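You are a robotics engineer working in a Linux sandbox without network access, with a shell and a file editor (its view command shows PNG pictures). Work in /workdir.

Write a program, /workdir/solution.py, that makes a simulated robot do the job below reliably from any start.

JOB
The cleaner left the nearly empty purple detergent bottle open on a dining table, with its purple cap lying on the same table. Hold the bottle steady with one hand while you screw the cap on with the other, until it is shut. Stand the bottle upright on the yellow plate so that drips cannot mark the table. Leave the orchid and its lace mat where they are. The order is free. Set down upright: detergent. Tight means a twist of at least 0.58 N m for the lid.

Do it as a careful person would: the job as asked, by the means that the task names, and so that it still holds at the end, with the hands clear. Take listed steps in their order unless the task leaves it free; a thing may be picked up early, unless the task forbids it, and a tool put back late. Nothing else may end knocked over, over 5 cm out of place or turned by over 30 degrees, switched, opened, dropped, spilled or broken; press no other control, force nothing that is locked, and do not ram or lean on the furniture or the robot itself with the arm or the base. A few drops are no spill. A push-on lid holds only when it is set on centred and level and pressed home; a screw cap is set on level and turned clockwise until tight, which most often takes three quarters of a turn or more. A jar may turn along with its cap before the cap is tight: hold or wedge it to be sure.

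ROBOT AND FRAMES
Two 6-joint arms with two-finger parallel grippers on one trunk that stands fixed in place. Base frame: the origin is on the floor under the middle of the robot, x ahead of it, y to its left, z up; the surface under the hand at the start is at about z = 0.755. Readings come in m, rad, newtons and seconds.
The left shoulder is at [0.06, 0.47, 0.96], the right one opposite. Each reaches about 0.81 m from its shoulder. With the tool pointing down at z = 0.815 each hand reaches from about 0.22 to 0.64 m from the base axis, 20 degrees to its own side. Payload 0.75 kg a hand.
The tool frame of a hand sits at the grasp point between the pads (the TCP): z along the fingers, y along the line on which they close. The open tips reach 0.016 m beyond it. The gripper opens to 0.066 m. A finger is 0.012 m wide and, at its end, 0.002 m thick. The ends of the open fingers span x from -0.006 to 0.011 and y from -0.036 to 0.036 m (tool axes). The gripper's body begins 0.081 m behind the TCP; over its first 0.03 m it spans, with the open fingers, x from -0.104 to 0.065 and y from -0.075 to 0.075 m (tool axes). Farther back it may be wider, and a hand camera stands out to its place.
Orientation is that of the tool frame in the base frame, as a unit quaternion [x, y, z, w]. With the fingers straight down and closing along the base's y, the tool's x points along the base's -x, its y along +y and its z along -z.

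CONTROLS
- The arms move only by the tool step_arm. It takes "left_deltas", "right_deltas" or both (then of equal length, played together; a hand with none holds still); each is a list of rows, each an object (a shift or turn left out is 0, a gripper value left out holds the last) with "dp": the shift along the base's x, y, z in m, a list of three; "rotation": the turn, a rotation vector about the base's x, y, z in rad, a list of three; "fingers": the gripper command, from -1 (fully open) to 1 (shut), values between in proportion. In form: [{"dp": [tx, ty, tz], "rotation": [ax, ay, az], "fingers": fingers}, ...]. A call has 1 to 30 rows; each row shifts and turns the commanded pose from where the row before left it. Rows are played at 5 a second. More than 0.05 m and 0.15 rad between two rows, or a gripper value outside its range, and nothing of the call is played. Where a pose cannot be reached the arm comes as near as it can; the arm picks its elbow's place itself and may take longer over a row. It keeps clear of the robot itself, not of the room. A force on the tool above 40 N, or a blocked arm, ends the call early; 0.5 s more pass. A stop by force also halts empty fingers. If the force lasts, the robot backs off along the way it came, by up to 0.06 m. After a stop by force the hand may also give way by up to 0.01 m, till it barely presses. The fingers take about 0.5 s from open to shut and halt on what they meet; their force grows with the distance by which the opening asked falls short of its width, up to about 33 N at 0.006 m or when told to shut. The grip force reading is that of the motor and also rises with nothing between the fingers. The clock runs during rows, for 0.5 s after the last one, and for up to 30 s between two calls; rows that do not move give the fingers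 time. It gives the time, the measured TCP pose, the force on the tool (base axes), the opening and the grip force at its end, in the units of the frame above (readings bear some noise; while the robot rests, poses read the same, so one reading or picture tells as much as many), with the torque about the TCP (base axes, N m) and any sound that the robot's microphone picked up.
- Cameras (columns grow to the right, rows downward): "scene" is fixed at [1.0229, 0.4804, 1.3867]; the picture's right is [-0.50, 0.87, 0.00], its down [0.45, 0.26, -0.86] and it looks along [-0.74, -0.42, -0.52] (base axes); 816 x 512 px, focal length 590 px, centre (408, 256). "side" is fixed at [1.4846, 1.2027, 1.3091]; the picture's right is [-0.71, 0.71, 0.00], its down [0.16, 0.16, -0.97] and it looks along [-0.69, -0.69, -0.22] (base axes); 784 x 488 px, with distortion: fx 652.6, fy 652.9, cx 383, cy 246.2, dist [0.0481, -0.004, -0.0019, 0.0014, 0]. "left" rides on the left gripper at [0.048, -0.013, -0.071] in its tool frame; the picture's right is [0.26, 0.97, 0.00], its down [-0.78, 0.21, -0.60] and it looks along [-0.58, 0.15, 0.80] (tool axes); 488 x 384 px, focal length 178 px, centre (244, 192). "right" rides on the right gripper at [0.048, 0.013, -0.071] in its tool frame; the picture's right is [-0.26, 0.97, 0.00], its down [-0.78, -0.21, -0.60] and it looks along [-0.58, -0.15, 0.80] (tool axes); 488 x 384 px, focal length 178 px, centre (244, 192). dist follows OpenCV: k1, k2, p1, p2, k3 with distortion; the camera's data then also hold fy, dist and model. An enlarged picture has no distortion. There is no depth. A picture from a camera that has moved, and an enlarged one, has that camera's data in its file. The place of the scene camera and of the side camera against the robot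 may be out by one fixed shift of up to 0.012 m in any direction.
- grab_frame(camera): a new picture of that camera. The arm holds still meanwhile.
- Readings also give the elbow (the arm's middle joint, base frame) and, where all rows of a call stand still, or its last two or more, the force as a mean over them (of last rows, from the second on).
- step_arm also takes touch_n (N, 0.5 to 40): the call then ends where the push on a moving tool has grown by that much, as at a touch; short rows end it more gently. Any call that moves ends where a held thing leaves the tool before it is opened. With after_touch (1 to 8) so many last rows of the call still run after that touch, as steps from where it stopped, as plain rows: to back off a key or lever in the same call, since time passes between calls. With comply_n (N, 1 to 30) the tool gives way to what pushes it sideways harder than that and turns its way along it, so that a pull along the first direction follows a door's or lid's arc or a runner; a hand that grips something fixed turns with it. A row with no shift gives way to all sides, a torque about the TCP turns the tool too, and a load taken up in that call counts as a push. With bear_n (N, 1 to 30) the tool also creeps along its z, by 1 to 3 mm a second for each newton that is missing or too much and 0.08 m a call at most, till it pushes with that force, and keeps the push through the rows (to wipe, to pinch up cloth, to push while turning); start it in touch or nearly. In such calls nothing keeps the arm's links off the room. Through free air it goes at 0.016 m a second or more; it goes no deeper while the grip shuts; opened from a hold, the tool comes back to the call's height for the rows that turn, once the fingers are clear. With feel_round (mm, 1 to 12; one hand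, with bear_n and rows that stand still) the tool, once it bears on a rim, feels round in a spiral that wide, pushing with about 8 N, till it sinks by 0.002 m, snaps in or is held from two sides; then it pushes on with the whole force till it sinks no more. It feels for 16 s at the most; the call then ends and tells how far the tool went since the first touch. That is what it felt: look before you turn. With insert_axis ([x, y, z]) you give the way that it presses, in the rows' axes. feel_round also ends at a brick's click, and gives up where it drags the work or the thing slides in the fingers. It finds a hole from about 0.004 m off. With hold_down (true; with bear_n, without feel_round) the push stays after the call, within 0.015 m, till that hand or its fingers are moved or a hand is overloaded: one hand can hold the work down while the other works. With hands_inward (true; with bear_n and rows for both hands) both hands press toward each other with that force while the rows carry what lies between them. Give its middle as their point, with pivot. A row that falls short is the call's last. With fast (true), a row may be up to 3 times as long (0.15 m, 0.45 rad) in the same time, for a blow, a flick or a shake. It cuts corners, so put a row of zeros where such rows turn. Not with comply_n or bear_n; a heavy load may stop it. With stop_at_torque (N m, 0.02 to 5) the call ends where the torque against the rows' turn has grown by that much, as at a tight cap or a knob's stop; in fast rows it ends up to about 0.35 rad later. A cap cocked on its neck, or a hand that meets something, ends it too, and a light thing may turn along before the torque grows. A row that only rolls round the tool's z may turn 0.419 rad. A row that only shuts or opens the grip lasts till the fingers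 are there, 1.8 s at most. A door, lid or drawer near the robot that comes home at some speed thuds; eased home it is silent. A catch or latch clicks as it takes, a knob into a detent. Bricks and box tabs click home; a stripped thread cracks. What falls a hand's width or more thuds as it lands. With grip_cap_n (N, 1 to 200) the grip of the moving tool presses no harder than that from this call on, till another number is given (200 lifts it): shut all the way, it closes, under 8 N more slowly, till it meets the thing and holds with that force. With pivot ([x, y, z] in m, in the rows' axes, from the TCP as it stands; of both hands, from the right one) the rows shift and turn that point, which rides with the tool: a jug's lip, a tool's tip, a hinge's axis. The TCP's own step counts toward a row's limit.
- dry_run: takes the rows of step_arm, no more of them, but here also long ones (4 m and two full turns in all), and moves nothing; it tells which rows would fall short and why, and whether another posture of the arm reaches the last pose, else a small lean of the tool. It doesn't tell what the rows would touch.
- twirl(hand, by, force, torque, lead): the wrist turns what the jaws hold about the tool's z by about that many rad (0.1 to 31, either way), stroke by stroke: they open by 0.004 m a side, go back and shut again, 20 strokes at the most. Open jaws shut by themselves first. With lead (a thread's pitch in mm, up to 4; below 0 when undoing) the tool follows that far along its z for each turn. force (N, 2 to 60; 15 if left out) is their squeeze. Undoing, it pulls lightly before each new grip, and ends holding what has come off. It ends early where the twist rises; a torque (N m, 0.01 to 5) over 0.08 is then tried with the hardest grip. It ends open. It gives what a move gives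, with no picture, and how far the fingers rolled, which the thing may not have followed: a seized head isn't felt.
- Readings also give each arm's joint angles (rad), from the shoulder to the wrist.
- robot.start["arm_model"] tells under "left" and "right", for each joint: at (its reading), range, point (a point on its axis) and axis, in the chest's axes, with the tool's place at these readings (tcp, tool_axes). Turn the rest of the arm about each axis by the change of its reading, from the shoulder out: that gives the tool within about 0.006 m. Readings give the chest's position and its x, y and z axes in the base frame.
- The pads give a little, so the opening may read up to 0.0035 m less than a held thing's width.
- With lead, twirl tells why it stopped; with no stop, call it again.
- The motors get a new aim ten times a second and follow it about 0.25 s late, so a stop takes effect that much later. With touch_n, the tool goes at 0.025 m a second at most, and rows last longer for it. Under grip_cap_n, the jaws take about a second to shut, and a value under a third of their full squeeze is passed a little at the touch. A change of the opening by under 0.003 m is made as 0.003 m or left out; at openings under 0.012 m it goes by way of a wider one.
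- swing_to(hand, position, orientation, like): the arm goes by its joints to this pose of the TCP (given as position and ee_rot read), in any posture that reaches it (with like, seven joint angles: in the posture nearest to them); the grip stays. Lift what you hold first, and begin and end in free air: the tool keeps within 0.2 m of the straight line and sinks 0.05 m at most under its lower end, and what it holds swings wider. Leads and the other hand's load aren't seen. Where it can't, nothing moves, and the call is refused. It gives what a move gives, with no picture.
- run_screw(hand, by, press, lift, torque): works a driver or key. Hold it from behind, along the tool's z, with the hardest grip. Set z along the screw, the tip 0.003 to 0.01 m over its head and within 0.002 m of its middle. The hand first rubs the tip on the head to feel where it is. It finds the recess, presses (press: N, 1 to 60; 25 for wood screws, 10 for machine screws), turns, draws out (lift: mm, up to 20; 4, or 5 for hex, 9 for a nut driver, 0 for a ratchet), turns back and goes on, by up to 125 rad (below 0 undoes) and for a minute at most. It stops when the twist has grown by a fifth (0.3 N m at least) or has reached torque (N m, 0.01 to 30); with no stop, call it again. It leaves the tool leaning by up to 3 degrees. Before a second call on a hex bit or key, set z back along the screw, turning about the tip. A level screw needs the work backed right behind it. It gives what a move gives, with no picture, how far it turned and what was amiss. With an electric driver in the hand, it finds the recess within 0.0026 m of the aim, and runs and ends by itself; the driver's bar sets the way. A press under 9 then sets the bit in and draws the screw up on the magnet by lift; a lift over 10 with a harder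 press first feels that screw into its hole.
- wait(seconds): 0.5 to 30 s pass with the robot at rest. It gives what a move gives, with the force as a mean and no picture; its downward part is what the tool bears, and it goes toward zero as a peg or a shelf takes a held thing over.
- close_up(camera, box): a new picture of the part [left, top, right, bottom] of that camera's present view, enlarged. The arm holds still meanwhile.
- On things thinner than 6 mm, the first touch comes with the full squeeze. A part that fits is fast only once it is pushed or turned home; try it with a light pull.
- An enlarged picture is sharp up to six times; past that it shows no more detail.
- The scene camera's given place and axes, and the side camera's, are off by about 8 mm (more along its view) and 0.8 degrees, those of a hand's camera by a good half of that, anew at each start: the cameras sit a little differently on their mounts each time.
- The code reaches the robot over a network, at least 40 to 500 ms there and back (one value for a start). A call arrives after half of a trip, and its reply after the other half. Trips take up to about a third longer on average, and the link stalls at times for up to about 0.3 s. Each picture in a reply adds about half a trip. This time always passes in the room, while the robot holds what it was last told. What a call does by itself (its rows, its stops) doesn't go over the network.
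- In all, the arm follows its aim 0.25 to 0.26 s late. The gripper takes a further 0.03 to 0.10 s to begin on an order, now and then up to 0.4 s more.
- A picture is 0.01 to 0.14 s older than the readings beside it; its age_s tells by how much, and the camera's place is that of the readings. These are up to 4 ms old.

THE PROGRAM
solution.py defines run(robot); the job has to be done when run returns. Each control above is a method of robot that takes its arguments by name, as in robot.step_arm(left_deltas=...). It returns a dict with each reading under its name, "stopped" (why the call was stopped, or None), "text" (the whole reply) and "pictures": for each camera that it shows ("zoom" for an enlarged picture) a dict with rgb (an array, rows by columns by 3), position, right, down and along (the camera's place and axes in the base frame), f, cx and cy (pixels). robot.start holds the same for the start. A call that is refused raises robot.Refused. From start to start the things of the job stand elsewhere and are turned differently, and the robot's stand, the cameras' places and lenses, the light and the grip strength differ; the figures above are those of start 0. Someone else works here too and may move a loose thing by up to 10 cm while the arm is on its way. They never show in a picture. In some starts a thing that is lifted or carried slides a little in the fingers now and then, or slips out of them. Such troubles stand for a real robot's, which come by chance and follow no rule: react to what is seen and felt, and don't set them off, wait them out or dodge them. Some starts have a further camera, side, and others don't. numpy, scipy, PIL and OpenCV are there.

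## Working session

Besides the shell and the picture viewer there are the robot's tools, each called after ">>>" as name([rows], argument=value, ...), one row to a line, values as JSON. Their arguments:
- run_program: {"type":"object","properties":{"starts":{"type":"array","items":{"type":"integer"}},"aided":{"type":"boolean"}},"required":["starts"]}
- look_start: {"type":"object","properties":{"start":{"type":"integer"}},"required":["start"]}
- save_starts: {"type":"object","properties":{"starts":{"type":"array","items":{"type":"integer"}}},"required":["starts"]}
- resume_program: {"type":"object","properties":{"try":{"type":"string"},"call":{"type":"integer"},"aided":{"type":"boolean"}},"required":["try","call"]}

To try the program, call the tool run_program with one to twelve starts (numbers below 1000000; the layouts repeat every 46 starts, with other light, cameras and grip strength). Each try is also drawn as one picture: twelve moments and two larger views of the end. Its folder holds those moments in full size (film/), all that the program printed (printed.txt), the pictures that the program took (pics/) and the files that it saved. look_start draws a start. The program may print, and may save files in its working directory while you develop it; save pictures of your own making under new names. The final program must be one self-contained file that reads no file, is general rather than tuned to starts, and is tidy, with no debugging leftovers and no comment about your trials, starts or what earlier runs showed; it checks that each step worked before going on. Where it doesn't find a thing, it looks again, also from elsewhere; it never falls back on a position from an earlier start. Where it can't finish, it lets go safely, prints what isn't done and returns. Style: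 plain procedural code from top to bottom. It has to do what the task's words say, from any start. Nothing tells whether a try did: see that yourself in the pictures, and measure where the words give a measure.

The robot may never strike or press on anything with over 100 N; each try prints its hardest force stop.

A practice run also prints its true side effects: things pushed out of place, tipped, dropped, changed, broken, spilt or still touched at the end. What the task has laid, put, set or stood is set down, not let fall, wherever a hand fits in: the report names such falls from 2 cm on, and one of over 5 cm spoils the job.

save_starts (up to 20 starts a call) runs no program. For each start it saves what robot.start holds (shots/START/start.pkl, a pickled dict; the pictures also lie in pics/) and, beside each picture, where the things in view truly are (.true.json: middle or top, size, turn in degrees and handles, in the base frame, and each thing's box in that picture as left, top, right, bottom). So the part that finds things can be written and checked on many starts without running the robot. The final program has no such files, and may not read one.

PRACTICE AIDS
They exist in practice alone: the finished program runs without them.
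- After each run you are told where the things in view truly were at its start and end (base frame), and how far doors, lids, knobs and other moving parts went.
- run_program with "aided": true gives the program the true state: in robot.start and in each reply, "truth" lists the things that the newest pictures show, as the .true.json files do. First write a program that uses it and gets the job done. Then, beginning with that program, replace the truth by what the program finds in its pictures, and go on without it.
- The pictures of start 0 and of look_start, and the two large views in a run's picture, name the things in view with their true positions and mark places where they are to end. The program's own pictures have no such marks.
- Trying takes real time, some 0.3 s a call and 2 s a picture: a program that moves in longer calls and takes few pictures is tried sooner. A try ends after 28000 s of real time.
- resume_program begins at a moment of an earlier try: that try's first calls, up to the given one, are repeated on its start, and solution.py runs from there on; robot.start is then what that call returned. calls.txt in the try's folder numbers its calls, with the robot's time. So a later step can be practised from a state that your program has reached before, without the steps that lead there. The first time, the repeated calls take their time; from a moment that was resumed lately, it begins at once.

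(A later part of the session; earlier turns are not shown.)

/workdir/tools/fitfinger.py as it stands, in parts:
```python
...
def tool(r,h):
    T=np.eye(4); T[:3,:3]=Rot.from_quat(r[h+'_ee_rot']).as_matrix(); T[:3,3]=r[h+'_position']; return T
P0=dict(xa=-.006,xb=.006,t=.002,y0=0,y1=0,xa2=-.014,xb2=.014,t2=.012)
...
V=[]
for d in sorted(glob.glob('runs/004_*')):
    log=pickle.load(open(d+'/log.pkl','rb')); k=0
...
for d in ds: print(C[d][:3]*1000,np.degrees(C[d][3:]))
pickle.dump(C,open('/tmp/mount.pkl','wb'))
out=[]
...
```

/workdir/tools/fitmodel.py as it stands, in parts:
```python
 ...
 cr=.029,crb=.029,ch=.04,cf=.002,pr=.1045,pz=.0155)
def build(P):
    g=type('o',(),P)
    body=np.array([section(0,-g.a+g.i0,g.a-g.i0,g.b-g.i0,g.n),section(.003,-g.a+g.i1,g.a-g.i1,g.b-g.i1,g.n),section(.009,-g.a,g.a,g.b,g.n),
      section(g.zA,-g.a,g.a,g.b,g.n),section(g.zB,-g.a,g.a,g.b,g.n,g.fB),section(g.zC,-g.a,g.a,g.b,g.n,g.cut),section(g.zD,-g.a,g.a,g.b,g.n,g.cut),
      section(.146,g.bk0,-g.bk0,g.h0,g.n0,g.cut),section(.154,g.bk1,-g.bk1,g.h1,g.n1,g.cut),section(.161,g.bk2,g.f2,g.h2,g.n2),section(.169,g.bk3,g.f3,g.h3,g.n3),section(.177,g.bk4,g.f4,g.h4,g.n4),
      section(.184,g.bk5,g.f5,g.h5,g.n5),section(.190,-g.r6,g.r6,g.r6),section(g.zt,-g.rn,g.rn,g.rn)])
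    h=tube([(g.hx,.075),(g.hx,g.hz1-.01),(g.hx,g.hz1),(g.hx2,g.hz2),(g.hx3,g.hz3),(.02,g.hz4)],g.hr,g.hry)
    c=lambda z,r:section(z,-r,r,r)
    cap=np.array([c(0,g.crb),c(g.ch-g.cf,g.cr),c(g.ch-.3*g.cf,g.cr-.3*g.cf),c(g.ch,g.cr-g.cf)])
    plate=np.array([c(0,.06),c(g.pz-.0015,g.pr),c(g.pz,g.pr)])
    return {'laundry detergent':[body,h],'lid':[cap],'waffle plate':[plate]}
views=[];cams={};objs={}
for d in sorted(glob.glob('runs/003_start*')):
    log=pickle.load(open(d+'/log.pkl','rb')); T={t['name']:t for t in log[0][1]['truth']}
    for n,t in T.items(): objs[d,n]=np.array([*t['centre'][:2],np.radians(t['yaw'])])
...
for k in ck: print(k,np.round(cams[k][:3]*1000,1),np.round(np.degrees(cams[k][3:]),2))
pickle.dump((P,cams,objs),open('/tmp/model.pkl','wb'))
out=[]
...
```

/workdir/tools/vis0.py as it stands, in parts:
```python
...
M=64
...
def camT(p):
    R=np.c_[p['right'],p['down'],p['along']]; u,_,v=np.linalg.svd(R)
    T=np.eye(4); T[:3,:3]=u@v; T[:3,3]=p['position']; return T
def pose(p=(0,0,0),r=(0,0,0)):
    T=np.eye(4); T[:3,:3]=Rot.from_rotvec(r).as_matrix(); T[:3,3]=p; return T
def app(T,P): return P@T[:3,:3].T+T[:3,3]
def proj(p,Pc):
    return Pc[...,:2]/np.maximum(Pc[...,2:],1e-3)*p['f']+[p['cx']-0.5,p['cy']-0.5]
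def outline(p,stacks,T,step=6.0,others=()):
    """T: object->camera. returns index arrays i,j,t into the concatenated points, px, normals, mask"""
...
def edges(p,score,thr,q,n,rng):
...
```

View /tmp/m.png

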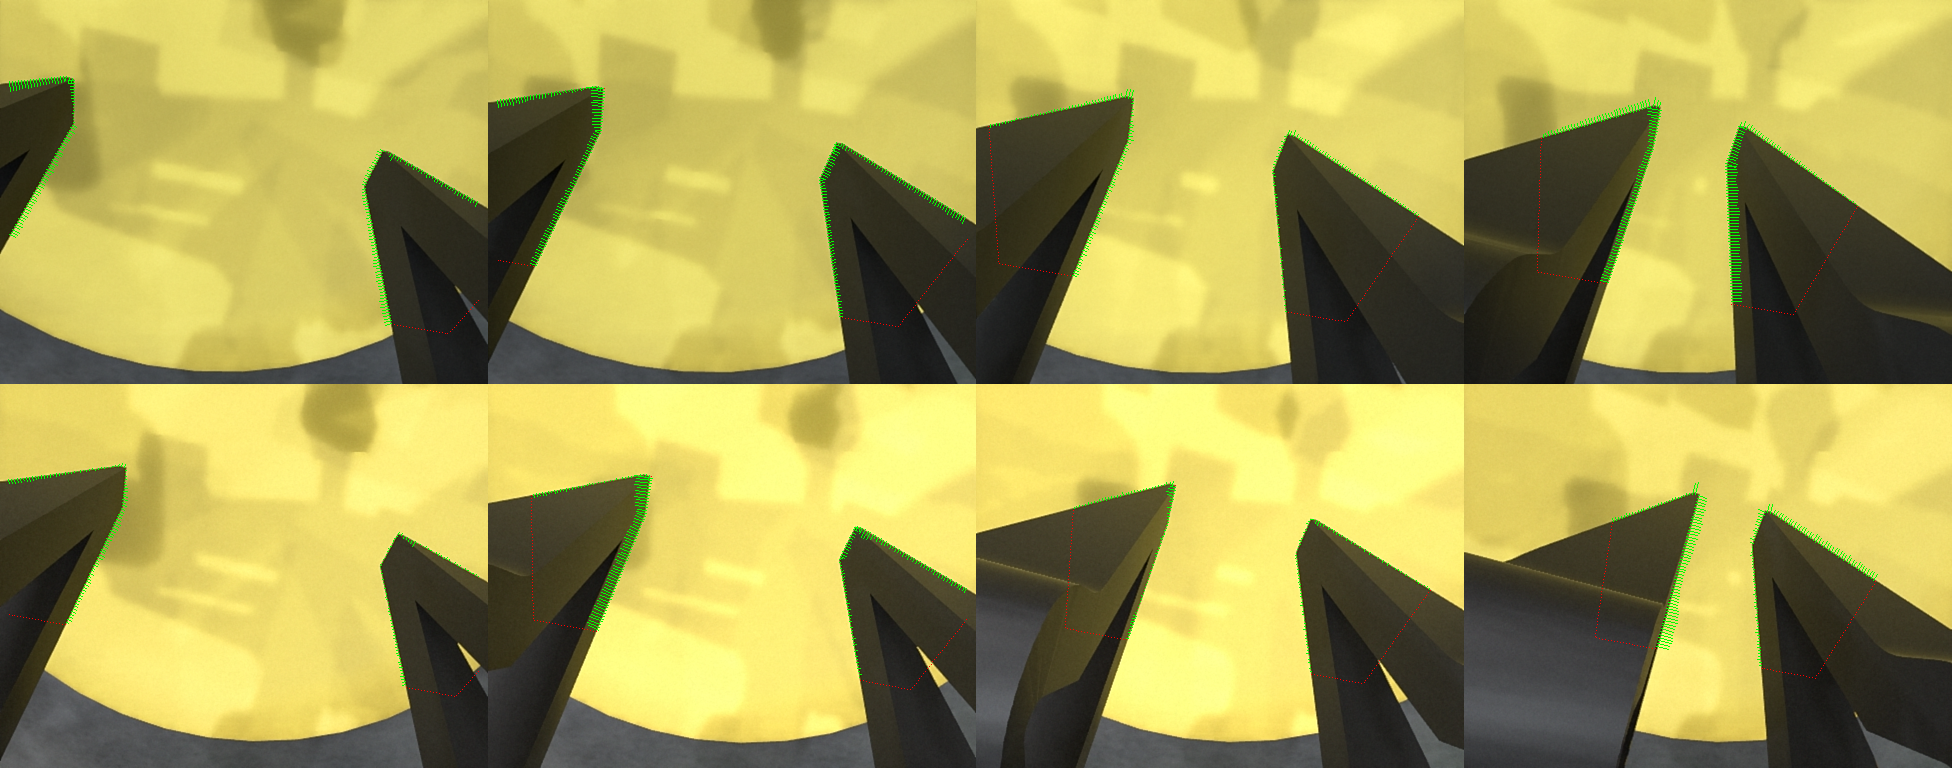

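```bash
cd /workdir; cat >> tools/vis0.py <<'E'
def tool(r,h):
    T=np.eye(4); T[:3,:3]=Rot.from_quat(r[h+'_ee_rot']).as_matrix(); T[:3,3]=r[h+'_position']; return T
E
cat > tools/poseerr.py <<'E'
import sys,glob; sys.path.insert(0,'tools')
from vis0 import *
np.set_printoptions(precision=1,suppress=True,linewidth=200)
src=open('tools/fitmodel.py').read(); exec(src[src.index('def build'):src.index('views=[]')])
G=build(pickle.load(open('/tmp/model.pkl','rb'))[0]); MC=pickle.load(open('/tmp/mount.pkl','rb'))
def fingers(p,M,w):
    m=np.zeros(p['rgb'].shape[:2],np.uint8)
    for s in(1,-1):
        S=np.array([[x,s*(w/2+y),.018] for x in(-.007,.007) for y in(-.002,.004)]+[[x,s*(w/2+y),-.05] for x in(-.032,.022) for y in(.004,.03)])
        cv2.fillConvexPoly(m,cv2.convexHull(proj(p,app(np.linalg.inv(M),S)).astype(np.int32)),1)
    return m
ims=[];ALL=[]
for d in sorted(glob.glob('runs/004_*')):
    log=pickle.load(open(d+'/log.pkl','rb')); print(d)
    O={t['name']:pose([*t['centre'][:2],.756],[0,0,np.radians(t['yaw'])]) for t in log[0][1]['truth']}
    for e in log[1:]:
        if e[0]!='pose': continue
        _,h,r,p=e; Tt=tool(r,h); M=np.linalg.inv(Tt)@camT(p)
        if h=='left': M=pose(MC[d][:3])@M@pose(r=MC[d][3:])
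        fm=fingers(p,M,.066); 
        if h=='right': fm=cv2.dilate(fm,np.ones((15,15)))
        sc={n:(yellow if 'plate' in n else purple)(p['rgb']) for n in O}
        def cam(x):
            T=Tt.copy(); T[:3,3]+=x[:3]; T[:3,:3]=Rot.from_rotvec(x[3:]).as_matrix()@T[:3,:3]; return np.linalg.inv(T@M)
        x=np.zeros(6)
        for rng in(24,24,20,16,12,8,6,4,3,2,2):
            D=[]
            for n in O:
                I,J,t,q,nn,m=outline(p,G[n],cam(x)@O[n],2)
                if len(q)==0: continue
                ee,ok=edges(p,sc[n],.2,q,nn,rng); F=np.concatenate([s.reshape(-1,3) for s in G[n]]); X=F[I]*(1-t[:,None])+F[J]*t[:,None]
                q2=q+nn*ee[:,None]; qi=np.clip(np.round(q2+2*nn).astype(int),0,[487,383]); ok&=fm[qi[:,1],qi[:,0]]==0
                if 'deter' in n: ok&=(X[:,2]>.07)|((abs(X[:,0])>.062)&(X[:,2]>.008))
                D.append((app(O[n],X)[ok],q2[ok],nn[ok]))
            X,q,nn=map(np.concatenate,zip(*D))
            s=least_squares(lambda x:np.r_[((proj(p,app(cam(x),X))-q)*nn).sum(1)/max(.5,rng/3)*.5,x[:3]/.01,x[3:]/.07],x,loss='cauchy',x_scale=.01); x=s.x
        print(h,np.array(r[h+'_position'])*1000,np.degrees(r[h+'_joint angles'])[[0,1,3,4,5,6]],'| dp',x[:3]*1000,'rot',np.degrees(x[3:]),'tool',np.degrees(Tt[:3,:3].T@x[3:]),len(X),'%.2f'%np.median(abs(s.fun)))
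        ALL.append((d,h,r,x,len(X),np.median(abs(s.fun))))
        im=p['rgb'].copy(); im[fm>0]//=2
        for a in proj(p,app(cam(x),X)): cv2.circle(im,tuple(np.round(a).astype(int)),0,(0,255,0))
        ims.append(im)
pickle.dump(ALL,open('/tmp/err.pkl','wb'))
cv2.imwrite('/tmp/m.png',np.vstack([np.hstack(ims[i*8:i*8+8:2]) for i in range(3)])[...,::-1])
E
python3 tools/poseerr.py
```

```text
runs/004_start0
left [ 401.8  268.8 1075.4] [30.4  7.7 77.4  0.2 95.4 30.1] | dp [-5.   4.1 -1.3] rot [-2.5  0.1  0.9] tool [ 2.5  0.1 -0.8] 511 0.18
left [ 419.9  199.5 1052.1] [37.1 18.2 66.9 -0.4 94.6 36.9] | dp [-4.   2.9  0.4] rot [-2.2  0.5  0.8] tool [ 2.2  0.5 -0.9] 541 0.17
left [ 418.8  198.9 1053.7] [37.1 18.2 66.7  0.  94.9 97.2] | dp [-0.8  1.7  1.6] rot [-2.2  0.8  0.4] tool [ 0.4  2.3 -0.4] 468 0.11
left [ 420.7  201.4 1051.3] [36.7 18.3 66.9  0.  94.7 36.4] | dp [-4.   2.9  0.2] rot [-2.2  0.5  0.8] tool [ 2.2  0.5 -0.8] 525 0.16
left [ 419.   199.3 1049.5] [ 36.9  18.6  66.8   0.3  95.1 -23.3] | dp [-0.8  5.7  0.8] rot [-2.1  0.9  0.9] tool [ 1.9 -1.4 -0.9] 603 0.18
left [ 421.3  200.  1049.4] [ 36.7  18.7  66.7   0.2  94.7 -83.6] | dp [-0.6  5.5 -0.7] rot [-2.   0.4  1. ] tool [-0.7 -2.  -1. ] 460 0.16
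left [ 421.3  199.9 1048.1] [  36.7   18.7   66.9    0.3   94.5 -143.7] | dp [2.8 1.5 0. ] rot [-1.7  0.7  1. ] tool [-1.7 -0.7 -1. ] 679 0.16
left [ 419.8  197.6 1048.5] [ 37.3  19.1  66.3  -0.3  95.2 -52.8] | dp [0.9 7.6 0.2] rot [-2.4  1.1  0.7] tool [ 1.1 -2.4 -0.7] 572 0.18
left [ 420.1  198.8 1046. ] [36.9 19.  66.9  0.1 94.9 37.1] | dp [-3.   2.6  0.3] rot [-2.1  0.7  0.9] tool [ 2.2  0.7 -0.8] 506 0.16
left [ 420.6  200.7 1050.2] [ 35.1   4.5  88.6   4.1  67.2 -11.2] | dp [1.  5.3 1.1] rot [-2.3  1.4  1. ] tool [ 2.1 -0.6 -1.8] 499 0.20
left [ 419.1  200.  1052. ] [ 33.6  -6.  107.6  11.8  39.3 -18. ] | dp [-0.4  5.1 -0.2] rot [-2.3  0.9  1.3] tool [ 0.9 -0.9 -2.5] 508 0.28
left [ 420.8  200.  1049.4] [ 35.5   4.7  88.5   3.3  67.2 -10.3] | dp [0.8 5.1 1.5] rot [-2.3  1.4  0.9] tool [ 2.1 -0.6 -1.8] 499 0.19
left [ 421.2  199.2 1051.2] [36.9 18.6 66.5  0.  94.9 -8.3] | dp [-0.4  5.8  0.8] rot [-2.2  1.   0.7] tool [ 2.3 -0.9 -0.7] 564 0.17
left [ 420.4  199.  1043.8] [ 45.7  17.8  71.4 -20.2  91.6  -0.1] | dp [-2.3  6.6 -1.8] rot [-2.2  0.9  0.5] tool [ 2.2 -0.7 -0.8] 430 0.13
left [ 420.1  200.8 1050.4] [ 28.3  21.6  64.4  19.6  99.7 -14.7] | dp [0.3 3.9 2.7] rot [-2.   1.1  0.9] tool [ 2.1 -0.9 -0.6] 610 0.20
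left [ 419.9  200.8 1049.5] [36.8 18.3 67.3  0.1 94.5 -8.1] | dp [-0.1  4.   1.1] rot [-1.9  1.2  0.8] tool [ 2.2 -0.5 -0.8] 575 0.17
left [ 379.7  119.  1049.6] [47.8 24.5 57.7 -0.3 98.1  2.8] | dp [-1.8  5.   1.2] rot [-1.9  1.1  0.8] tool [ 2.2 -0.6 -0.8] 650 0.21
left [ 350.9  200.4 1048.9] [42.6  7.2 83.1  0.4 89.8 -2.8] | dp [-2.7  6.   0.2] rot [-2.2  0.9  0.9] tool [ 2.2 -1.  -0.9] 524 0.18
left [ 500.2  282.3 1002. ] [ 23.1  24.3  67.1  -0.1  88.3 -21.7] | dp [-0.5  4.  -0.7] rot [-2.2  0.7  1.2] tool [ 2.1 -1.1 -1.2] 386 0.14
left [449.3 247.8 919.5] [ 29.8  21.6  87.4  -0.2  71.4 -15. ] | dp [-2.2  2.8  0.6] rot [-1.8  0.6  1.7] tool [ 1.7 -0.9 -1.7] 547 0.22
left [ 421.3  199.4 1054. ] [36.9 18.5 66.1 -0.2 95.2 -8.1] | dp [0.1 4.2 1.1] rot [-2.   1.2  0.8] tool [ 2.2 -0.6 -0.8] 570 0.18
right [ 350.2 -150.4 1048.8] [47.8 14.5 73.  -0.1 92.8  3. ] | dp [ 2.9  0.1 -5.3] rot [-1.4  3.7 -3.1] tool [-1.7  3.6  3.1] 315 0.20
right [ 350.6 -148.3 1049.1] [48.4  1.3 92.9 -1.2 65.9  3.3] | dp [ 4.9  2.  -6.6] rot [-0.7  4.3 -3.7] tool [-1.1  3.5  4.4] 259 0.28
right [ 350.1 -150.1 1055.3] [ 49.2 -11.7 115.5  -5.9  30.7   8. ] | dp [11.   2.5 -6. ] rot [ 0.2  5.  -3.6] tool [0.  3.4 5.1] 453 0.22
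right [ 339.  -168.2 1023.7] [ 49.  -16.2 133.8 -51.3   4.8  53.1] | dp [21.  -2.7 -3.3] rot [ 0.5  3.8 -6.3] tool [3.9 2.4 5.8] 392 0.25
right [ 350.9 -150.5 1050.1] [ 49.1 -11.1 115.5  -5.8  31.    7.8] | dp [10.7  2.2 -6.2] rot [ 0.1  4.9 -3.6] tool [0.1 3.4 5.1] 444 0.19
right [ 351.1 -149.2 1051.1] [48.3  1.1 92.8 -1.2 66.1  3.7] | dp [ 5.   1.5 -6.5] rot [-0.6  4.2 -3.4] tool [-1.2  3.4  4. ] 248 0.26
right [ 349.3 -149.6 1050.5] [48.  14.5 72.8 -0.2 93.   2.8] | dp [ 2.  -0.3 -5.9] rot [-1.4  3.5 -3.1] tool [-1.5  3.5  3.1] 322 0.18
runs/004_start10
left [ 399.1  271.  1081.2] [30.4  6.7 77.6  0.  95.6 30.2] | dp [-3.8  1.5 -0.1] rot [-5.1  2.5  0.2] tool [ 5.1  2.4 -0.2] 481 0.17
left [ 419.5  200.  1049.8] [37.1 18.2 67.3 -0.4 94.4 37.1] | dp [-4.2  2.1  1. ] rot [-4.7  3.   0.4] tool [ 4.7  3.  -0.5] 587 0.18
left [ 420.   198.9 1055.6] [37.1 18.1 66.4 -0.2 94.8 97. ] | dp [-5.2  3.1  1.7] rot [-5.1  2.4  0.1] tool [ 0.5  5.6 -0.2] 430 0.13
left [ 421.2  199.8 1049.5] [36.5 18.4 67.1  0.6 94.3 36.3] | dp [-4.1  1.8  1. ] rot [-4.7  3.   0.4] tool [ 4.7  3.  -0.5] 605 0.18
left [ 419.7  199.8 1048.9] [ 36.9  18.5  67.2   0.1  94.6 -23. ] | dp [-1.9  3.1  0.9] rot [-4.3  3.3  0.5] tool [ 5.  -2.  -0.5] 606 0.19
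left [ 421.2  201.2 1051.1] [ 36.7  18.5  66.6   0.   94.9 -83.7] | dp [0.5 6.2 0.6] rot [-4.7  3.1  0.6] tool [ 0.3 -5.7 -0.6] 466 0.17
left [ 420.3  200.3 1049.9] [  36.7   18.6   66.8    0.2   94.9 -143.4] | dp [2.  3.2 1. ] rot [-4.6  2.9  0.5] tool [-4.6 -2.9 -0.5] 650 0.20
left [ 420.9  198.1 1049.2] [ 37.   18.8  66.5  -0.1  94.8 -53. ] | dp [-0.6  8.8  0.7] rot [-5.   3.3  0.2] tool [ 3.3 -5.  -0.2] 517 0.19
left [ 420.8  198.1 1048.7] [37.2 18.9 66.6 -0.4 94.8 37.3] | dp [-4.4  2.8  1. ] rot [-4.8  3.   0.4] tool [ 4.8  3.  -0.4] 580 0.18
left [ 421.5  200.1 1050.7] [ 35.    4.7  88.3   4.2  67.2 -10.9] | dp [-1.7  4.3  1.7] rot [-4.5  2.9  1.2] tool [ 4.5 -1.2 -2.9] 483 0.18
left [ 419.4  201.2 1051.1] [ 33.8  -6.  107.8  11.   39.1 -17.4] | dp [1.3 5.9 1.9] rot [-4.1  2.4  2.2] tool [ 2.1 -1.1 -4.7] 464 0.23
left [ 419.7  199.8 1049.8] [ 35.4   4.5  88.8   3.7  67.1 -10.7] | dp [-1.2  4.4  1.8] rot [-4.4  3.1  1.1] tool [ 4.6 -1.  -2.8] 477 0.20
left [ 420.4  199.7 1050.2] [36.8 18.6 66.7  0.2 94.8 -8.1] | dp [-3.5  4.8  1.2] rot [-4.7  3.   0.3] tool [ 5.4 -1.1 -0.3] 535 0.17
left [ 420.2  199.2 1042.2] [ 45.7  18.1  71.4 -20.2  91.7   0.3] | dp [-66.9 -34.3 -24.7] rot [  5.  -10.4   1.3] tool [-10.9  -3.1  -2.8] 243 0.39
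left [ 420.2  201.7 1051.1] [ 28.3  21.4  64.6  19.5  99.4 -14.2] | dp [-0.2  3.   6.7] rot [-5.   2.5  0.6] tool [ 5.3 -1.8  0. ] 615 0.19
left [ 420.9  200.  1048.7] [36.8 18.8 66.6  0.  95.  -8.2] | dp [-3.6  5.1  1.1] rot [-4.8  3.1  0.3] tool [ 5.6 -1.2 -0.2] 507 0.17
left [ 379.1  118.6 1050.2] [47.9 24.4 57.7 -0.2 98.1  2.9] | dp [-5.3  6.5  1.4] rot [-4.   3.6 -0. ] tool [ 5.4 -0.3  0. ] 496 0.21
left [ 350.1  200.  1050.7] [42.9  7.1 82.9  0.1 90.  -2. ] | dp [-3.9 -0.9  1.1] rot [-3.5  3.6  1.2] tool [ 5.   0.1 -1.2] 385 0.15
left [501.3 280.7 999.3] [ 23.2  25.   66.6   0.   88.6 -22. ] | dp [-7.7  8.8 -1.3] rot [-5.6  1.2 18.5] tool [  4.8  -3.2 -18.5] 271 0.14
left [450.1 248.2 918.7] [ 29.7  21.6  87.6  -0.1  71.  -15.5] | dp [-2.1  2.6  0.9] rot [-4.5  2.5  2.9] tool [ 4.9 -1.4 -2.9] 581 0.21
left [ 421.   199.8 1050.6] [36.9 18.4 66.9 -0.2 94.5 -8.1] | dp [-3.1  3.7  1.5] rot [-4.5  3.1  0.3] tool [ 5.4 -1.  -0.4] 540 0.17
right [ 349.  -148.9 1051.3] [47.9 14.5 72.6  0.1 93.   2.8] | dp [ 49.3  34.7 -16.4] rot [-8.6  7.1  2.1] tool [ 1.  11.1 -2. ] 203 0.32
right [ 349.4 -150.3 1051.4] [48.4  0.7 93.2 -1.3 66.   3.7] | dp [80.5 33.1 -6.4] rot [-8.3 17.3  5. ] tool [-7.7 18.1 -2.4] 186 0.35
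right [ 349.8 -150.3 1051.7] [ 49.4 -11.4 115.7  -6.9  30.6   9. ] | dp [-1.   7.   0.5] rot [-3.  -2.1  2. ] tool [ 1.1  0.6 -4. ] 354 0.23
right [ 336.8 -167.5 1023.4] [ 49.4 -16.3 134.  -50.6   4.9  52.8] | dp [-53.  -47.5 -66.8] rot [  5.4 -12.8   1.6] tool [  1.3 -12.9  -5.3] 139 0.54
right [ 350.8 -150.  1050.2] [ 49.1 -11.1 115.3  -5.5  31.1   7.8] | dp [-0.1  7.1  0.5] rot [-3.  -1.9  2.1] tool [ 1.   0.7 -3.9] 352 0.25
right [ 351.3 -149.5 1051.1] [48.2  1.1 92.7 -1.1 66.3  3.5] | dp [79.6 32.5 -7.6] rot [-7.9 17.2  4.9] tool [-7.8 17.7 -2.4] 186 0.34
right [ 349.6 -150.  1050.4] [47.7 14.4 72.8  0.2 92.9  2.6] | dp [ 50.   35.7 -17.6] rot [-8.6  7.3  1.9] tool [ 0.9 11.3 -1.8] 211 0.39
runs/004_start14
left [ 399.8  270.2 1080. ] [30.5  7.1 77.3  0.  95.8 30.3] | dp [-2.5 -1.9  0.3] rot [-2.7  1.3  0.5] tool [ 2.7  1.3 -0.5] 426 0.13
left [ 419.2  198.5 1051.4] [37.2 18.2 67.  -0.2 94.6 37.2] | dp [-4.   0.2  0.7] rot [-2.8  1.4  0.5] tool [ 2.8  1.4 -0.5] 514 0.15
left [ 421.6  198.9 1047.2] [36.7 18.8 66.9  0.2 94.4 96.8] | dp [-2.7  0.7  3.3] rot [-3.5  1.3 -0.2] tool [0.7 3.7 0.2] 368 0.13
left [ 420.7  201.  1047.6] [36.6 18.8 66.9  0.3 95.  36.6] | dp [-4.  -0.1  0.7] rot [-2.8  1.4  0.5] tool [ 2.8  1.4 -0.5] 519 0.17
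left [ 422.8  200.  1051.3] [ 36.7  18.8  66.2   0.   94.9 -23.4] | dp [-1.9  3.8  1.7] rot [-2.5  1.7  0.4] tool [ 2.7 -1.3 -0.4] 540 0.19
left [ 420.6  200.2 1050.1] [ 36.7  18.7  66.5   0.2  95.1 -83.5] | dp [3.5 7.1 0.1] rot [-2.9  1.8  0.4] tool [ 0.1 -3.4 -0.4] 472 0.18
left [ 422.4  200.3 1047.8] [  36.4   18.7   67.1    0.5   94.2 -143.6] | dp [5.9 1.  1.6] rot [-2.4  1.4  0.5] tool [-2.4 -1.4 -0.5] 552 0.17
left [ 419.6  197.3 1051.6] [ 37.4  18.7  66.3  -0.5  95.1 -52.5] | dp [1.6 3.1 2.3] rot [-2.1  2.   0.4] tool [ 2.  -2.1 -0.4] 463 0.17
left [ 418.6  200.6 1046.5] [37.  18.6 67.4 -0.2 94.9 37.4] | dp [-3.4  1.3  0.8] rot [-3.1  1.5  0.4] tool [ 3.   1.5 -0.4] 493 0.15
left [ 421.3  201.5 1049.7] [ 34.9   4.6  88.6   4.1  67.2 -11. ] | dp [-2.6  4.9  0.8] rot [-2.9  1.4  0.7] tool [ 2.6 -1.1 -1.7] 529 0.26
left [ 418.1  200.8 1051.3] [ 33.8  -6.2 107.9  11.2  39.2 -17.4] | dp [0.4 6.  0.6] rot [-2.6  1.4  0.8] tool [ 1.6 -0.9 -2.5] 378 0.30
left [ 420.   200.5 1049.7] [ 35.4   4.4  88.9   3.5  67.  -10.4] | dp [-2.6  3.9  1.1] rot [-2.7  1.4  0.7] tool [ 2.5 -0.9 -1.7] 594 0.26
left [ 420.1  199.1 1050.8] [37.  18.6 66.6 -0.1 94.9 -8.3] | dp [-4.2  3.3  1. ] rot [-2.6  1.4  0.4] tool [ 2.8 -0.9 -0.4] 590 0.20
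left [ 420.8  199.4 1042.3] [ 45.5  18.2  71.1 -19.9  91.9   0.1] | dp [-3.6  2.7 -1.9] rot [-2.3  2.   0.6] tool [ 3.   0.  -0.6] 436 0.15
left [ 420.   200.4 1049.7] [ 28.4  21.5  64.7  19.6  99.3 -14.1] | dp [ 6.  19.8 14.8] rot [-5.9  2.9  0.1] tool [ 6.3 -2.   0.6] 521 0.29
left [ 421.   200.  1050.2] [36.8 18.6 66.7 -0.1 94.9 -8.1] | dp [-4.   3.2  1. ] rot [-2.6  1.3  0.4] tool [ 2.8 -0.9 -0.4] 601 0.20
left [ 378.7  118.3 1050.6] [47.9 24.3 57.8 -0.2 98.1  2.8] | dp [-3.6  3.3  2.3] rot [-2.4  1.9  0.4] tool [ 3.1 -0.4 -0.4] 563 0.20
left [ 350.5  200.  1050.7] [42.9  7.1 82.9  0.  89.9 -2. ] | dp [-4.8  1.9 -0.4] rot [-2.4  1.4  0.8] tool [ 2.7 -0.7 -0.8] 526 0.18
left [ 500.1  282.2 1000. ] [ 23.2  24.7  66.9  -0.1  88.7 -21.8] | dp [-2.2  6.7  1.8] rot [-3.6  1.1  0.7] tool [ 3.3 -1.8 -0.6] 450 0.17
left [450.9 250.2 918.9] [ 29.3  21.7  87.4   0.1  71.2 -15.7] | dp [-2.4  2.2  2.2] rot [-2.5  1.5  1.4] tool [ 2.8 -0.7 -1.4] 548 0.19
left [ 422.1  198.2 1050.7] [36.9 18.9 66.1 -0.1 94.9 -8.2] | dp [-4.2  3.2  0.9] rot [-2.7  1.3  0.4] tool [ 2.8 -1.  -0.4] 616 0.21
right [ 349.8 -149.9 1050.3] [47.9 14.4 72.9  0.  92.7  2.7] | dp [-1.7  2.5 -0.6] rot [-2.  -3.2 -6.6] tool [ 3.7 -0.8  6.6] 93 0.17
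right [ 350.1 -149.8 1050.1] [48.2  0.9 93.1 -1.  65.9  3.3] | dp [ 7.6  0.5 -3.6] rot [-0.6 -2.  -2.4] tool [ 2.5 -1.   1.6] 155 0.22
right [ 349.2 -149.7 1052. ] [ 49.3 -11.4 115.6  -6.1  30.7   8.3] | dp [5.5 7.7 1.3] rot [-0.4  0.  -0.9] tool [0.8 0.3 0.5] 342 0.24
right [ 338.8 -167.3 1022.8] [ 48.9 -16.  133.7 -44.8   4.5  46.7] | dp [21.6 16.5 21.9] rot [-5.3  5.1  5.8] tool [-4.9  7.4 -3.1] 243 0.41
right [ 349.9 -149.1 1050.3] [ 49.3 -11.2 115.7  -6.1  30.3   8.2] | dp [5.6 8.  1.2] rot [-0.3  0.1 -1. ] tool [0.8 0.3 0.5] 343 0.24
right [ 350.4 -149.4 1050.3] [48.3  1.1 92.9 -1.1 66.1  3.4] | dp [ 5.1  0.9 -3.4] rot [-0.6 -2.1 -3.2] tool [ 2.9 -1.   2.4] 158 0.18
right [ 350.7 -149.6 1050.2] [47.7 14.5 72.8  0.1 92.7  3. ] | dp [ 1.3  1.3 -1. ] rot [-2.  -3.1 -5.6] tool [ 3.6 -0.8  5.6] 90 0.14
```

```bash
cd /workdir; cat > solution.py <<'E'
import numpy as np, pickle
from scipy.spatial.transform import Rotation as Rot
DOWN=np.diag([-1.,1,-1])
np.set_printoptions(precision=1,suppress=True,linewidth=200)
def run(robot):
    s=robot.start; st={'r':s}; h='left'
    cmd=[np.array(s['left_position']),Rot.from_quat(s['left_ee_rot'])]
    def lean(az,t,roll): return Rot.from_matrix((Rot.from_rotvec([0,0,np.radians(az)])*Rot.from_rotvec([0,-np.radians(t),0])*Rot.from_rotvec([0,0,np.radians(roll)])).as_matrix()@DOWN)
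    def err(p,R):
        r=st['r']; return np.r_[np.array(r[h+'_position'])-p,(Rot.from_quat(r[h+'_ee_rot'])*R.inv()).as_rotvec()]
    def show(tag,p,R):
        e=err(p,R); print(tag,st['r']['clock'],e[:3]*1000,np.degrees(e[3:]),st['r'][h+'_wrist_force'])
    def send(dp,dr,step=.03):
        n=int(max(np.linalg.norm(dp)/step,np.linalg.norm(dr)/.12))+1
        st['r']=robot.step_arm(left_deltas=[{'dp':list(dp/n),'rotation':list(dr/n)}]*n+[{}])
        cmd[0]=cmd[0]+dp; cmd[1]=Rot.from_rotvec(dr)*cmd[1]
    def go(p,R,step=.03): send(p-cmd[0],(R*cmd[1].inv()).as_rotvec(),step)
    rng=np.random.default_rng(0)
    P=[np.array([.42,.25,1.0])+rng.uniform(-1,1,3)*[.05,.04,.05] for i in range(12)]
    for i,p in enumerate(P):
        R=lean(-40,0,0); go(p,R); show('go',p,R)
        if i<4:
            for t in (.5,1,2,4,8): st['r']=robot.wait(seconds=t); show('  wait',p,R)
        elif i<8:
            for k in range(6):
                e=err(p,R); send(-.7*e[:3],-.7*e[3:]); show('  fix',p,R)
        else:
            for k in range(5):
                p=p-[0,0,.008]; go(p,R,.002); show('  down',p,R)
E
```

```text
(no output)
```

>>> run_program(starts=[14], aided=true)

```text
start 14: the program ran to its end; ended at 158 s after 76 calls; force stops 0; side effects: none; picture: runs/005_start14/film.png
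truly, at the start (base frame, m): laundry detergent middle [0.378, 0.006, 0.869], turned -26.0 degrees; waffle plate middle [0.481, 0.339, 0.762], turned -135.0 degrees; lid middle [0.516, 0.163, 0.775], turned -135.0 degrees
truly, at the end (base frame, m): laundry detergent middle [0.378, 0.006, 0.869], turned -26.0 degrees; waffle plate middle [0.481, 0.339, 0.762], turned -135.0 degrees; lid middle [0.516, 0.163, 0.775], turned -135.0 degrees; artificial orchid middle [0.725, 0.047, 0.913], turned -105.0 degrees; plastic lace doily middle [0.735, 0.085, 0.755], turned -115.0 degrees
 [ 0.3 -0.1 -0.1] [11.5, -6.1, 0.6]
  fix 98.4 [-1.8 -0.6 -0.2] [ 0.2  0.2 -0.1] [5.0, -2.5, -4.7]
go 99.9 [-0.4  3.6  3.8] [-0.6  0.2 -0.1] [-3.0, 2.2, 4.4]
  fix 101.0 [-1.2  0.9 -0.9] [-0.1  0.3 -0.1] [-8.3, 6.9, -0.6]
  fix 102.1 [-1.   0.3 -1.5] [-0.1  0.4 -0.1] [-13.4, 9.5, -3.3]
  fix 103.2 [-0.4 -0.2 -1.3] [0.1 0.1 0.3] [-3.9, 4.0, 0.4]
  fix 104.2 [-0.3 -0.3 -1.2] [0.1 0.1 0.1] [-6.7, 4.5, -2.0]
  fix 105.3 [-0.3 -0.4 -1.1] [0.1 0.1 0.1] [-8.1, 5.7, -3.7]
  fix 106.4 [-0.2 -0.4 -0.3] [0.1 0.1 0. ] [-9.9, 6.0, -4.6]
go 107.9 [ -0.8   1.6 -13. ] [ 0.5  2.1 -0.1] [-0.4, -1.1, -9.8]
  fix 109.0 [ 0.2  2.7 -2.5] [ 0.2  0.8 -0.2] [3.8, -0.9, -4.6]
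  fix 110.1 [-0.   0.9 -0.8] [0.  0.5 0.2] [0.9, 0.7, -7.1]
  fix 111.4 [ 0.1 -0.2  0.1] [0.1 0.2 0.2] [0.9, 0.9, -6.6]
  fix 112.5 [ 0.2 -0.7  0.6] [0.1 0.1 0.1] [1.1, 0.6, -6.3]
  fix 113.5 [ 0.4 -1.   1.1] [ 0.1 -0.1  0. ] [6.4, -2.5, -2.5]
  fix 114.6 [ 0.8 -1.3  1.5] [-0.1 -0.3 -0.1] [11.2, -8.6, 2.3]
go 115.9 [-2.7  1.1 -0.1] [-0.3  0.6 -0.1] [-15.9, 9.3, -9.4]
  down 117.8 [-0.3  0.3  4.6] [-0.4  0.3 -0.1] [2.2, -2.8, 7.0]
  down 119.7 [-0.   0.3  4.8] [-0.5  0.2 -0.1] [1.9, -2.2, 6.9]
  down 121.6 [-0.1  0.3  4. ] [-0.5  0.3 -0.1] [4.3, -2.9, 6.7]
  down 123.5 [-0.3  0.5  3.3] [-0.5  0.3 -0.1] [3.6, -2.0, 6.1]
  down 125.3 [-0.7  0.9  4. ] [-0.5  0.4 -0.1] [3.6, -1.9, 6.9]
go 126.7 [-1.7  0.8  0.6] [-0.3  0.7 -0.2] [-18.2, 8.4, -8.1]
  down 128.5 [-0.1 -0.   5. ] [-0.5  0.2 -0.1] [2.7, -1.4, 5.8]
  down 130.5 [-0.8  0.5  4.2] [-0.5  0.3 -0.1] [3.2, -1.8, 6.7]
  down 132.4 [-0.3  0.4  4.4] [-0.5  0.2 -0.1] [3.4, -2.4, 5.9]
  down 134.2 [-0.2  0.5  5.3] [-0.7  0.1 -0.1] [2.3, -2.0, 6.5]
  down 136.2 [-0.3  0.4  5.3] [-0.5  0.2 -0.1] [2.0, -2.4, 7.0]
go 137.4 [  1.2   2.2 -12.7] [ 0.6  2.  -0.2] [19.5, -9.8, 1.6]
  down 139.3 [ 0.6  2.1 -9.1] [ 0.3  1.8 -0.2] [16.0, -8.8, 2.6]
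  down 141.2 [ 0.2  2.2 -6.8] [ 0.2  1.5 -0.2] [13.2, -7.9, 2.3]
  down 143.1 [-0.  2. -3.] [-0.1  1.1 -0.2] [10.5, -5.3, 3.3]
  down 145.0 [0.1 2.  0.1] [-0.3  0.7 -0.2] [7.7, -3.8, 4.4]
  down 146.8 [-0.3  1.7  3.4] [-0.5  0.4 -0.2] [5.1, -1.4, 5.8]
go 148.1 [ -2.6   1.2 -16.8] [ 0.7  2.6 -0.1] [-0.3, -0.5, -8.6]
  down 150.0 [ 0.4  0.6 -9.2] [ 0.3  1.7 -0.2] [15.0, -8.6, 3.5]
  down 151.9 [ 0.2  0.8 -6.9] [ 0.1  1.6 -0.1] [12.6, -7.2, 2.8]
  down 153.8 [-0.7  1.2 -4.4] [-0.   1.2 -0.1] [11.8, -6.5, 3.1]
  down 155.7 [-0.1  1.1 -0.7] [-0.2  0.9 -0.1] [7.3, -4.2, 4.4]
  down 157.6 [-0.4  1.5  1.6] [-0.4  0.6 -0.1] [0.7, -1.6, 3.0]
```

```bash
cd /workdir; cat $(ls -d runs/* | tail -1)/printed.txt
```

```text
go 2.0 [-5.3  1.6  0.4] [-0.2  0.7  0.2] [-15.2, 8.4, -2.3]
  wait 3.2 [-4.9  1.5  0.6] [-0.3  0.7  0.2] [-13.2, 8.0, -0.8]
  wait 4.9 [-4.2  1.5  0.8] [-0.4  0.6  0.2] [-10.7, 5.5, -0.9]
  wait 7.5 [-3.7  1.3  0.9] [-0.4  0.6  0.2] [-8.2, 5.7, 0.6]
  wait 12.2 [-2.9  1.1  0.7] [-0.5  0.6  0.2] [-7.0, 3.3, 0.6]
  wait 20.9 [-2.5  1.2  0.3] [-0.5  0.6  0.3] [-3.9, 2.5, 0.2]
go 22.5 [ 2.4 -2.4 -6.6] [-0.1  1.3  0.2] [13.9, -10.2, 2.7]
  wait 23.7 [ 2.1 -2.1 -6.6] [0.  1.3 0.2] [13.1, -9.7, 2.2]
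  wait 25.4 [ 1.9 -1.9 -6.5] [0.  1.3 0.3] [12.3, -8.1, 1.8]
  wait 28.0 [ 1.6 -1.6 -6.4] [0.  1.3 0.3] [10.9, -7.3, 1.6]
  wait 32.7 [ 1.3 -1.  -6. ] [0.  1.4 0.4] [8.2, -5.3, 0.9]
  wait 41.3 [ 0.6 -0.4 -5.5] [0.  1.3 0.3] [6.2, -4.3, -0.2]
go 42.8 [-4.1  1.6  0.7] [-0.4  0.9  0.2] [-15.4, 7.4, -4.2]
  wait 44.0 [-3.7  1.5  0.9] [-0.5  0.8  0.2] [-14.0, 6.7, -3.7]
  wait 45.7 [-3.4  1.6  1.3] [-0.5  0.7  0.2] [-12.4, 5.2, -3.1]
  wait 48.3 [-2.5  1.4  1.3] [-0.5  0.6  0.4] [-9.3, 4.9, -1.0]
  wait 53.0 [-2.   1.3  1.6] [-0.7  0.5  0.4] [-7.4, 4.0, -1.6]
  wait 61.7 [-1.3  1.   1.3] [-0.7  0.5  0.4] [-4.9, 2.6, 0.7]
go 63.2 [-1.8  0.3  4.1] [-0.8  0.2  0.2] [1.1, -2.0, 5.2]
  wait 64.3 [-1.9  0.5  3.7] [-0.8  0.3  0.2] [0.2, -1.4, 5.0]
  wait 66.0 [-2.   0.6  3.1] [-0.8  0.3  0.2] [-0.3, -0.9, 5.1]
  wait 68.7 [-2.   1.   2.5] [-0.7  0.4  0.2] [-0.8, -0.1, 3.9]
  wait 73.4 [-2.3  1.3  1.7] [-0.7  0.5  0.3] [-1.3, 0.7, 2.0]
  wait 82.0 [-2.4  1.5  0.5] [-0.7  0.5  0.4] [-2.5, 0.5, 1.9]
go 83.7 [-1.8  3.6 -0.3] [-0.6  0.7  0.2] [-17.6, 12.4, -8.9]
  fix 84.8 [-0.   0.8 -0.6] [-0.1  0.3 -0.2] [-19.4, 12.6, -8.4]
  fix 85.9 [ 0.6  0.1 -0.3] [ 0.1 -0.1 -0.2] [-3.1, 3.8, 1.1]
  fix 87.0 [-0.2  0.1  0.5] [ 0.4 -0.   0.2] [-17.1, 11.5, -7.7]
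  fix 88.0 [-0.1 -1.1  0.5] [0.  0.1 0.2] [-18.7, 12.1, -7.8]
  fix 89.1 [ 0.8 -1.8  0.5] [-0.2 -0.2 -0.1] [4.2, -3.3, 5.9]
  fix 90.2 [ 0.1 -1.3 -1.9] [ 0.   0.  -0.1] [7.9, -6.4, 6.9]
go 91.9 [ 0.2 -1.2 -8.1] [ 0.4  1.5 -0.1] [15.2, -10.6, 3.3]
  fix 93.0 [-0.3 -0.2 -2.3] [-0.3  0.6 -0.1] [14.8, -8.2, 2.4]
  fix 94.1 [ 0.1  0.8 -1.2] [-0.2  0.4 -0.1] [13.5, -7.9, 0.5]
  fix 95.2 [ 0.7  1.  -0.4] [-0.1  0.   0.4] [14.3, -7.8, 2.8]
  fix 96.3 [-0.1  0.1 -0.4] [ 0.3 -0.1 -0.1] [9.7, -3.9, -1.3]
  fix 97.3 [-0.2  0.1 -0.3] [ 0.3 -0.1 -0.1] [11.5, -6.1, 0.6]
  fix 98.4 [-1.8 -0.6 -0.2] [ 0.2  0.2 -0.1] [5.0, -2.5, -4.7]
go 99.9 [-0.4  3.6  3.8] [-0.6  0.2 -0.1] [-3.0, 2.2, 4.4]
  fix 101.0 [-1.2  0.9 -0.9] [-0.1  0.3 -0.1] [-8.3, 6.9, -0.6]
  fix 102.1 [-1.   0.3 -1.5] [-0.1  0.4 -0.1] [-13.4, 9.5, -3.3]
  fix 103.2 [-0.4 -0.2 -1.3] [0.1 0.1 0.3] [-3.9, 4.0, 0.4]
  fix 104.2 [-0.3 -0.3 -1.2] [0.1 0.1 0.1] [-6.7, 4.5, -2.0]
  fix 105.3 [-0.3 -0.4 -1.1] [0.1 0.1 0.1] [-8.1, 5.7, -3.7]
  fix 106.4 [-0.2 -0.4 -0.3] [0.1 0.1 0. ] [-9.9, 6.0, -4.6]
go 107.9 [ -0.8   1.6 -13. ] [ 0.5  2.1 -0.1] [-0.4, -1.1, -9.8]
  fix 109.0 [ 0.2  2.7 -2.5] [ 0.2  0.8 -0.2] [3.8, -0.9, -4.6]
  fix 110.1 [-0.   0.9 -0.8] [0.  0.5 0.2] [0.9, 0.7, -7.1]
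  fix 111.4 [ 0.1 -0.2  0.1] [0.1 0.2 0.2] [0.9, 0.9, -6.6]
  fix 112.5 [ 0.2 -0.7  0.6] [0.1 0.1 0.1] [1.1, 0.6, -6.3]
  fix 113.5 [ 0.4 -1.   1.1] [ 0.1 -0.1  0. ] [6.4, -2.5, -2.5]
  fix 114.6 [ 0.8 -1.3  1.5] [-0.1 -0.3 -0.1] [11.2, -8.6, 2.3]
go 115.9 [-2.7  1.1 -0.1] [-0.3  0.6 -0.1] [-15.9, 9.3, -9.4]
  down 117.8 [-0.3  0.3  4.6] [-0.4  0.3 -0.1] [2.2, -2.8, 7.0]
  down 119.7 [-0.   0.3  4.8] [-0.5  0.2 -0.1] [1.9, -2.2, 6.9]
  down 121.6 [-0.1  0.3  4. ] [-0.5  0.3 -0.1] [4.3, -2.9, 6.7]
  down 123.5 [-0.3  0.5  3.3] [-0.5  0.3 -0.1] [3.6, -2.0, 6.1]
  down 125.3 [-0.7  0.9  4. ] [-0.5  0.4 -0.1] [3.6, -1.9, 6.9]
go 126.7 [-1.7  0.8  0.6] [-0.3  0.7 -0.2] [-18.2, 8.4, -8.1]
  down 128.5 [-0.1 -0.   5. ] [-0.5  0.2 -0.1] [2.7, -1.4, 5.8]
  down 130.5 [-0.8  0.5  4.2] [-0.5  0.3 -0.1] [3.2, -1.8, 6.7]
  down 132.4 [-0.3  0.4  4.4] [-0.5  0.2 -0.1] [3.4, -2.4, 5.9]
  down 134.2 [-0.2  0.5  5.3] [-0.7  0.1 -0.1] [2.3, -2.0, 6.5]
  down 136.2 [-0.3  0.4  5.3] [-0.5  0.2 -0.1] [2.0, -2.4, 7.0]
go 137.4 [  1.2   2.2 -12.7] [ 0.6  2.  -0.2] [19.5, -9.8, 1.6]
  down 139.3 [ 0.6  2.1 -9.1] [ 0.3  1.8 -0.2] [16.0, -8.8, 2.6]
  down 141.2 [ 0.2  2.2 -6.8] [ 0.2  1.5 -0.2] [13.2, -7.9, 2.3]
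  down 143.1 [-0.  2. -3.] [-0.1  1.1 -0.2] [10.5, -5.3, 3.3]
  down 145.0 [0.1 2.  0.1] [-0.3  0.7 -0.2] [7.7, -3.8, 4.4]
  down 146.8 [-0.3  1.7  3.4] [-0.5  0.4 -0.2] [5.1, -1.4, 5.8]
go 148.1 [ -2.6   1.2 -16.8] [ 0.7  2.6 -0.1] [-0.3, -0.5, -8.6]
  down 150.0 [ 0.4  0.6 -9.2] [ 0.3  1.7 -0.2] [15.0, -8.6, 3.5]
  down 151.9 [ 0.2  0.8 -6.9] [ 0.1  1.6 -0.1] [12.6, -7.2, 2.8]
  down 153.8 [-0.7  1.2 -4.4] [-0.   1.2 -0.1] [11.8, -6.5, 3.1]
  down 155.7 [-0.1  1.1 -0.7] [-0.2  0.9 -0.1] [7.3, -4.2, 4.4]
  down 157.6 [-0.4  1.5  1.6] [-0.4  0.6 -0.1] [0.7, -1.6, 3.0]
```

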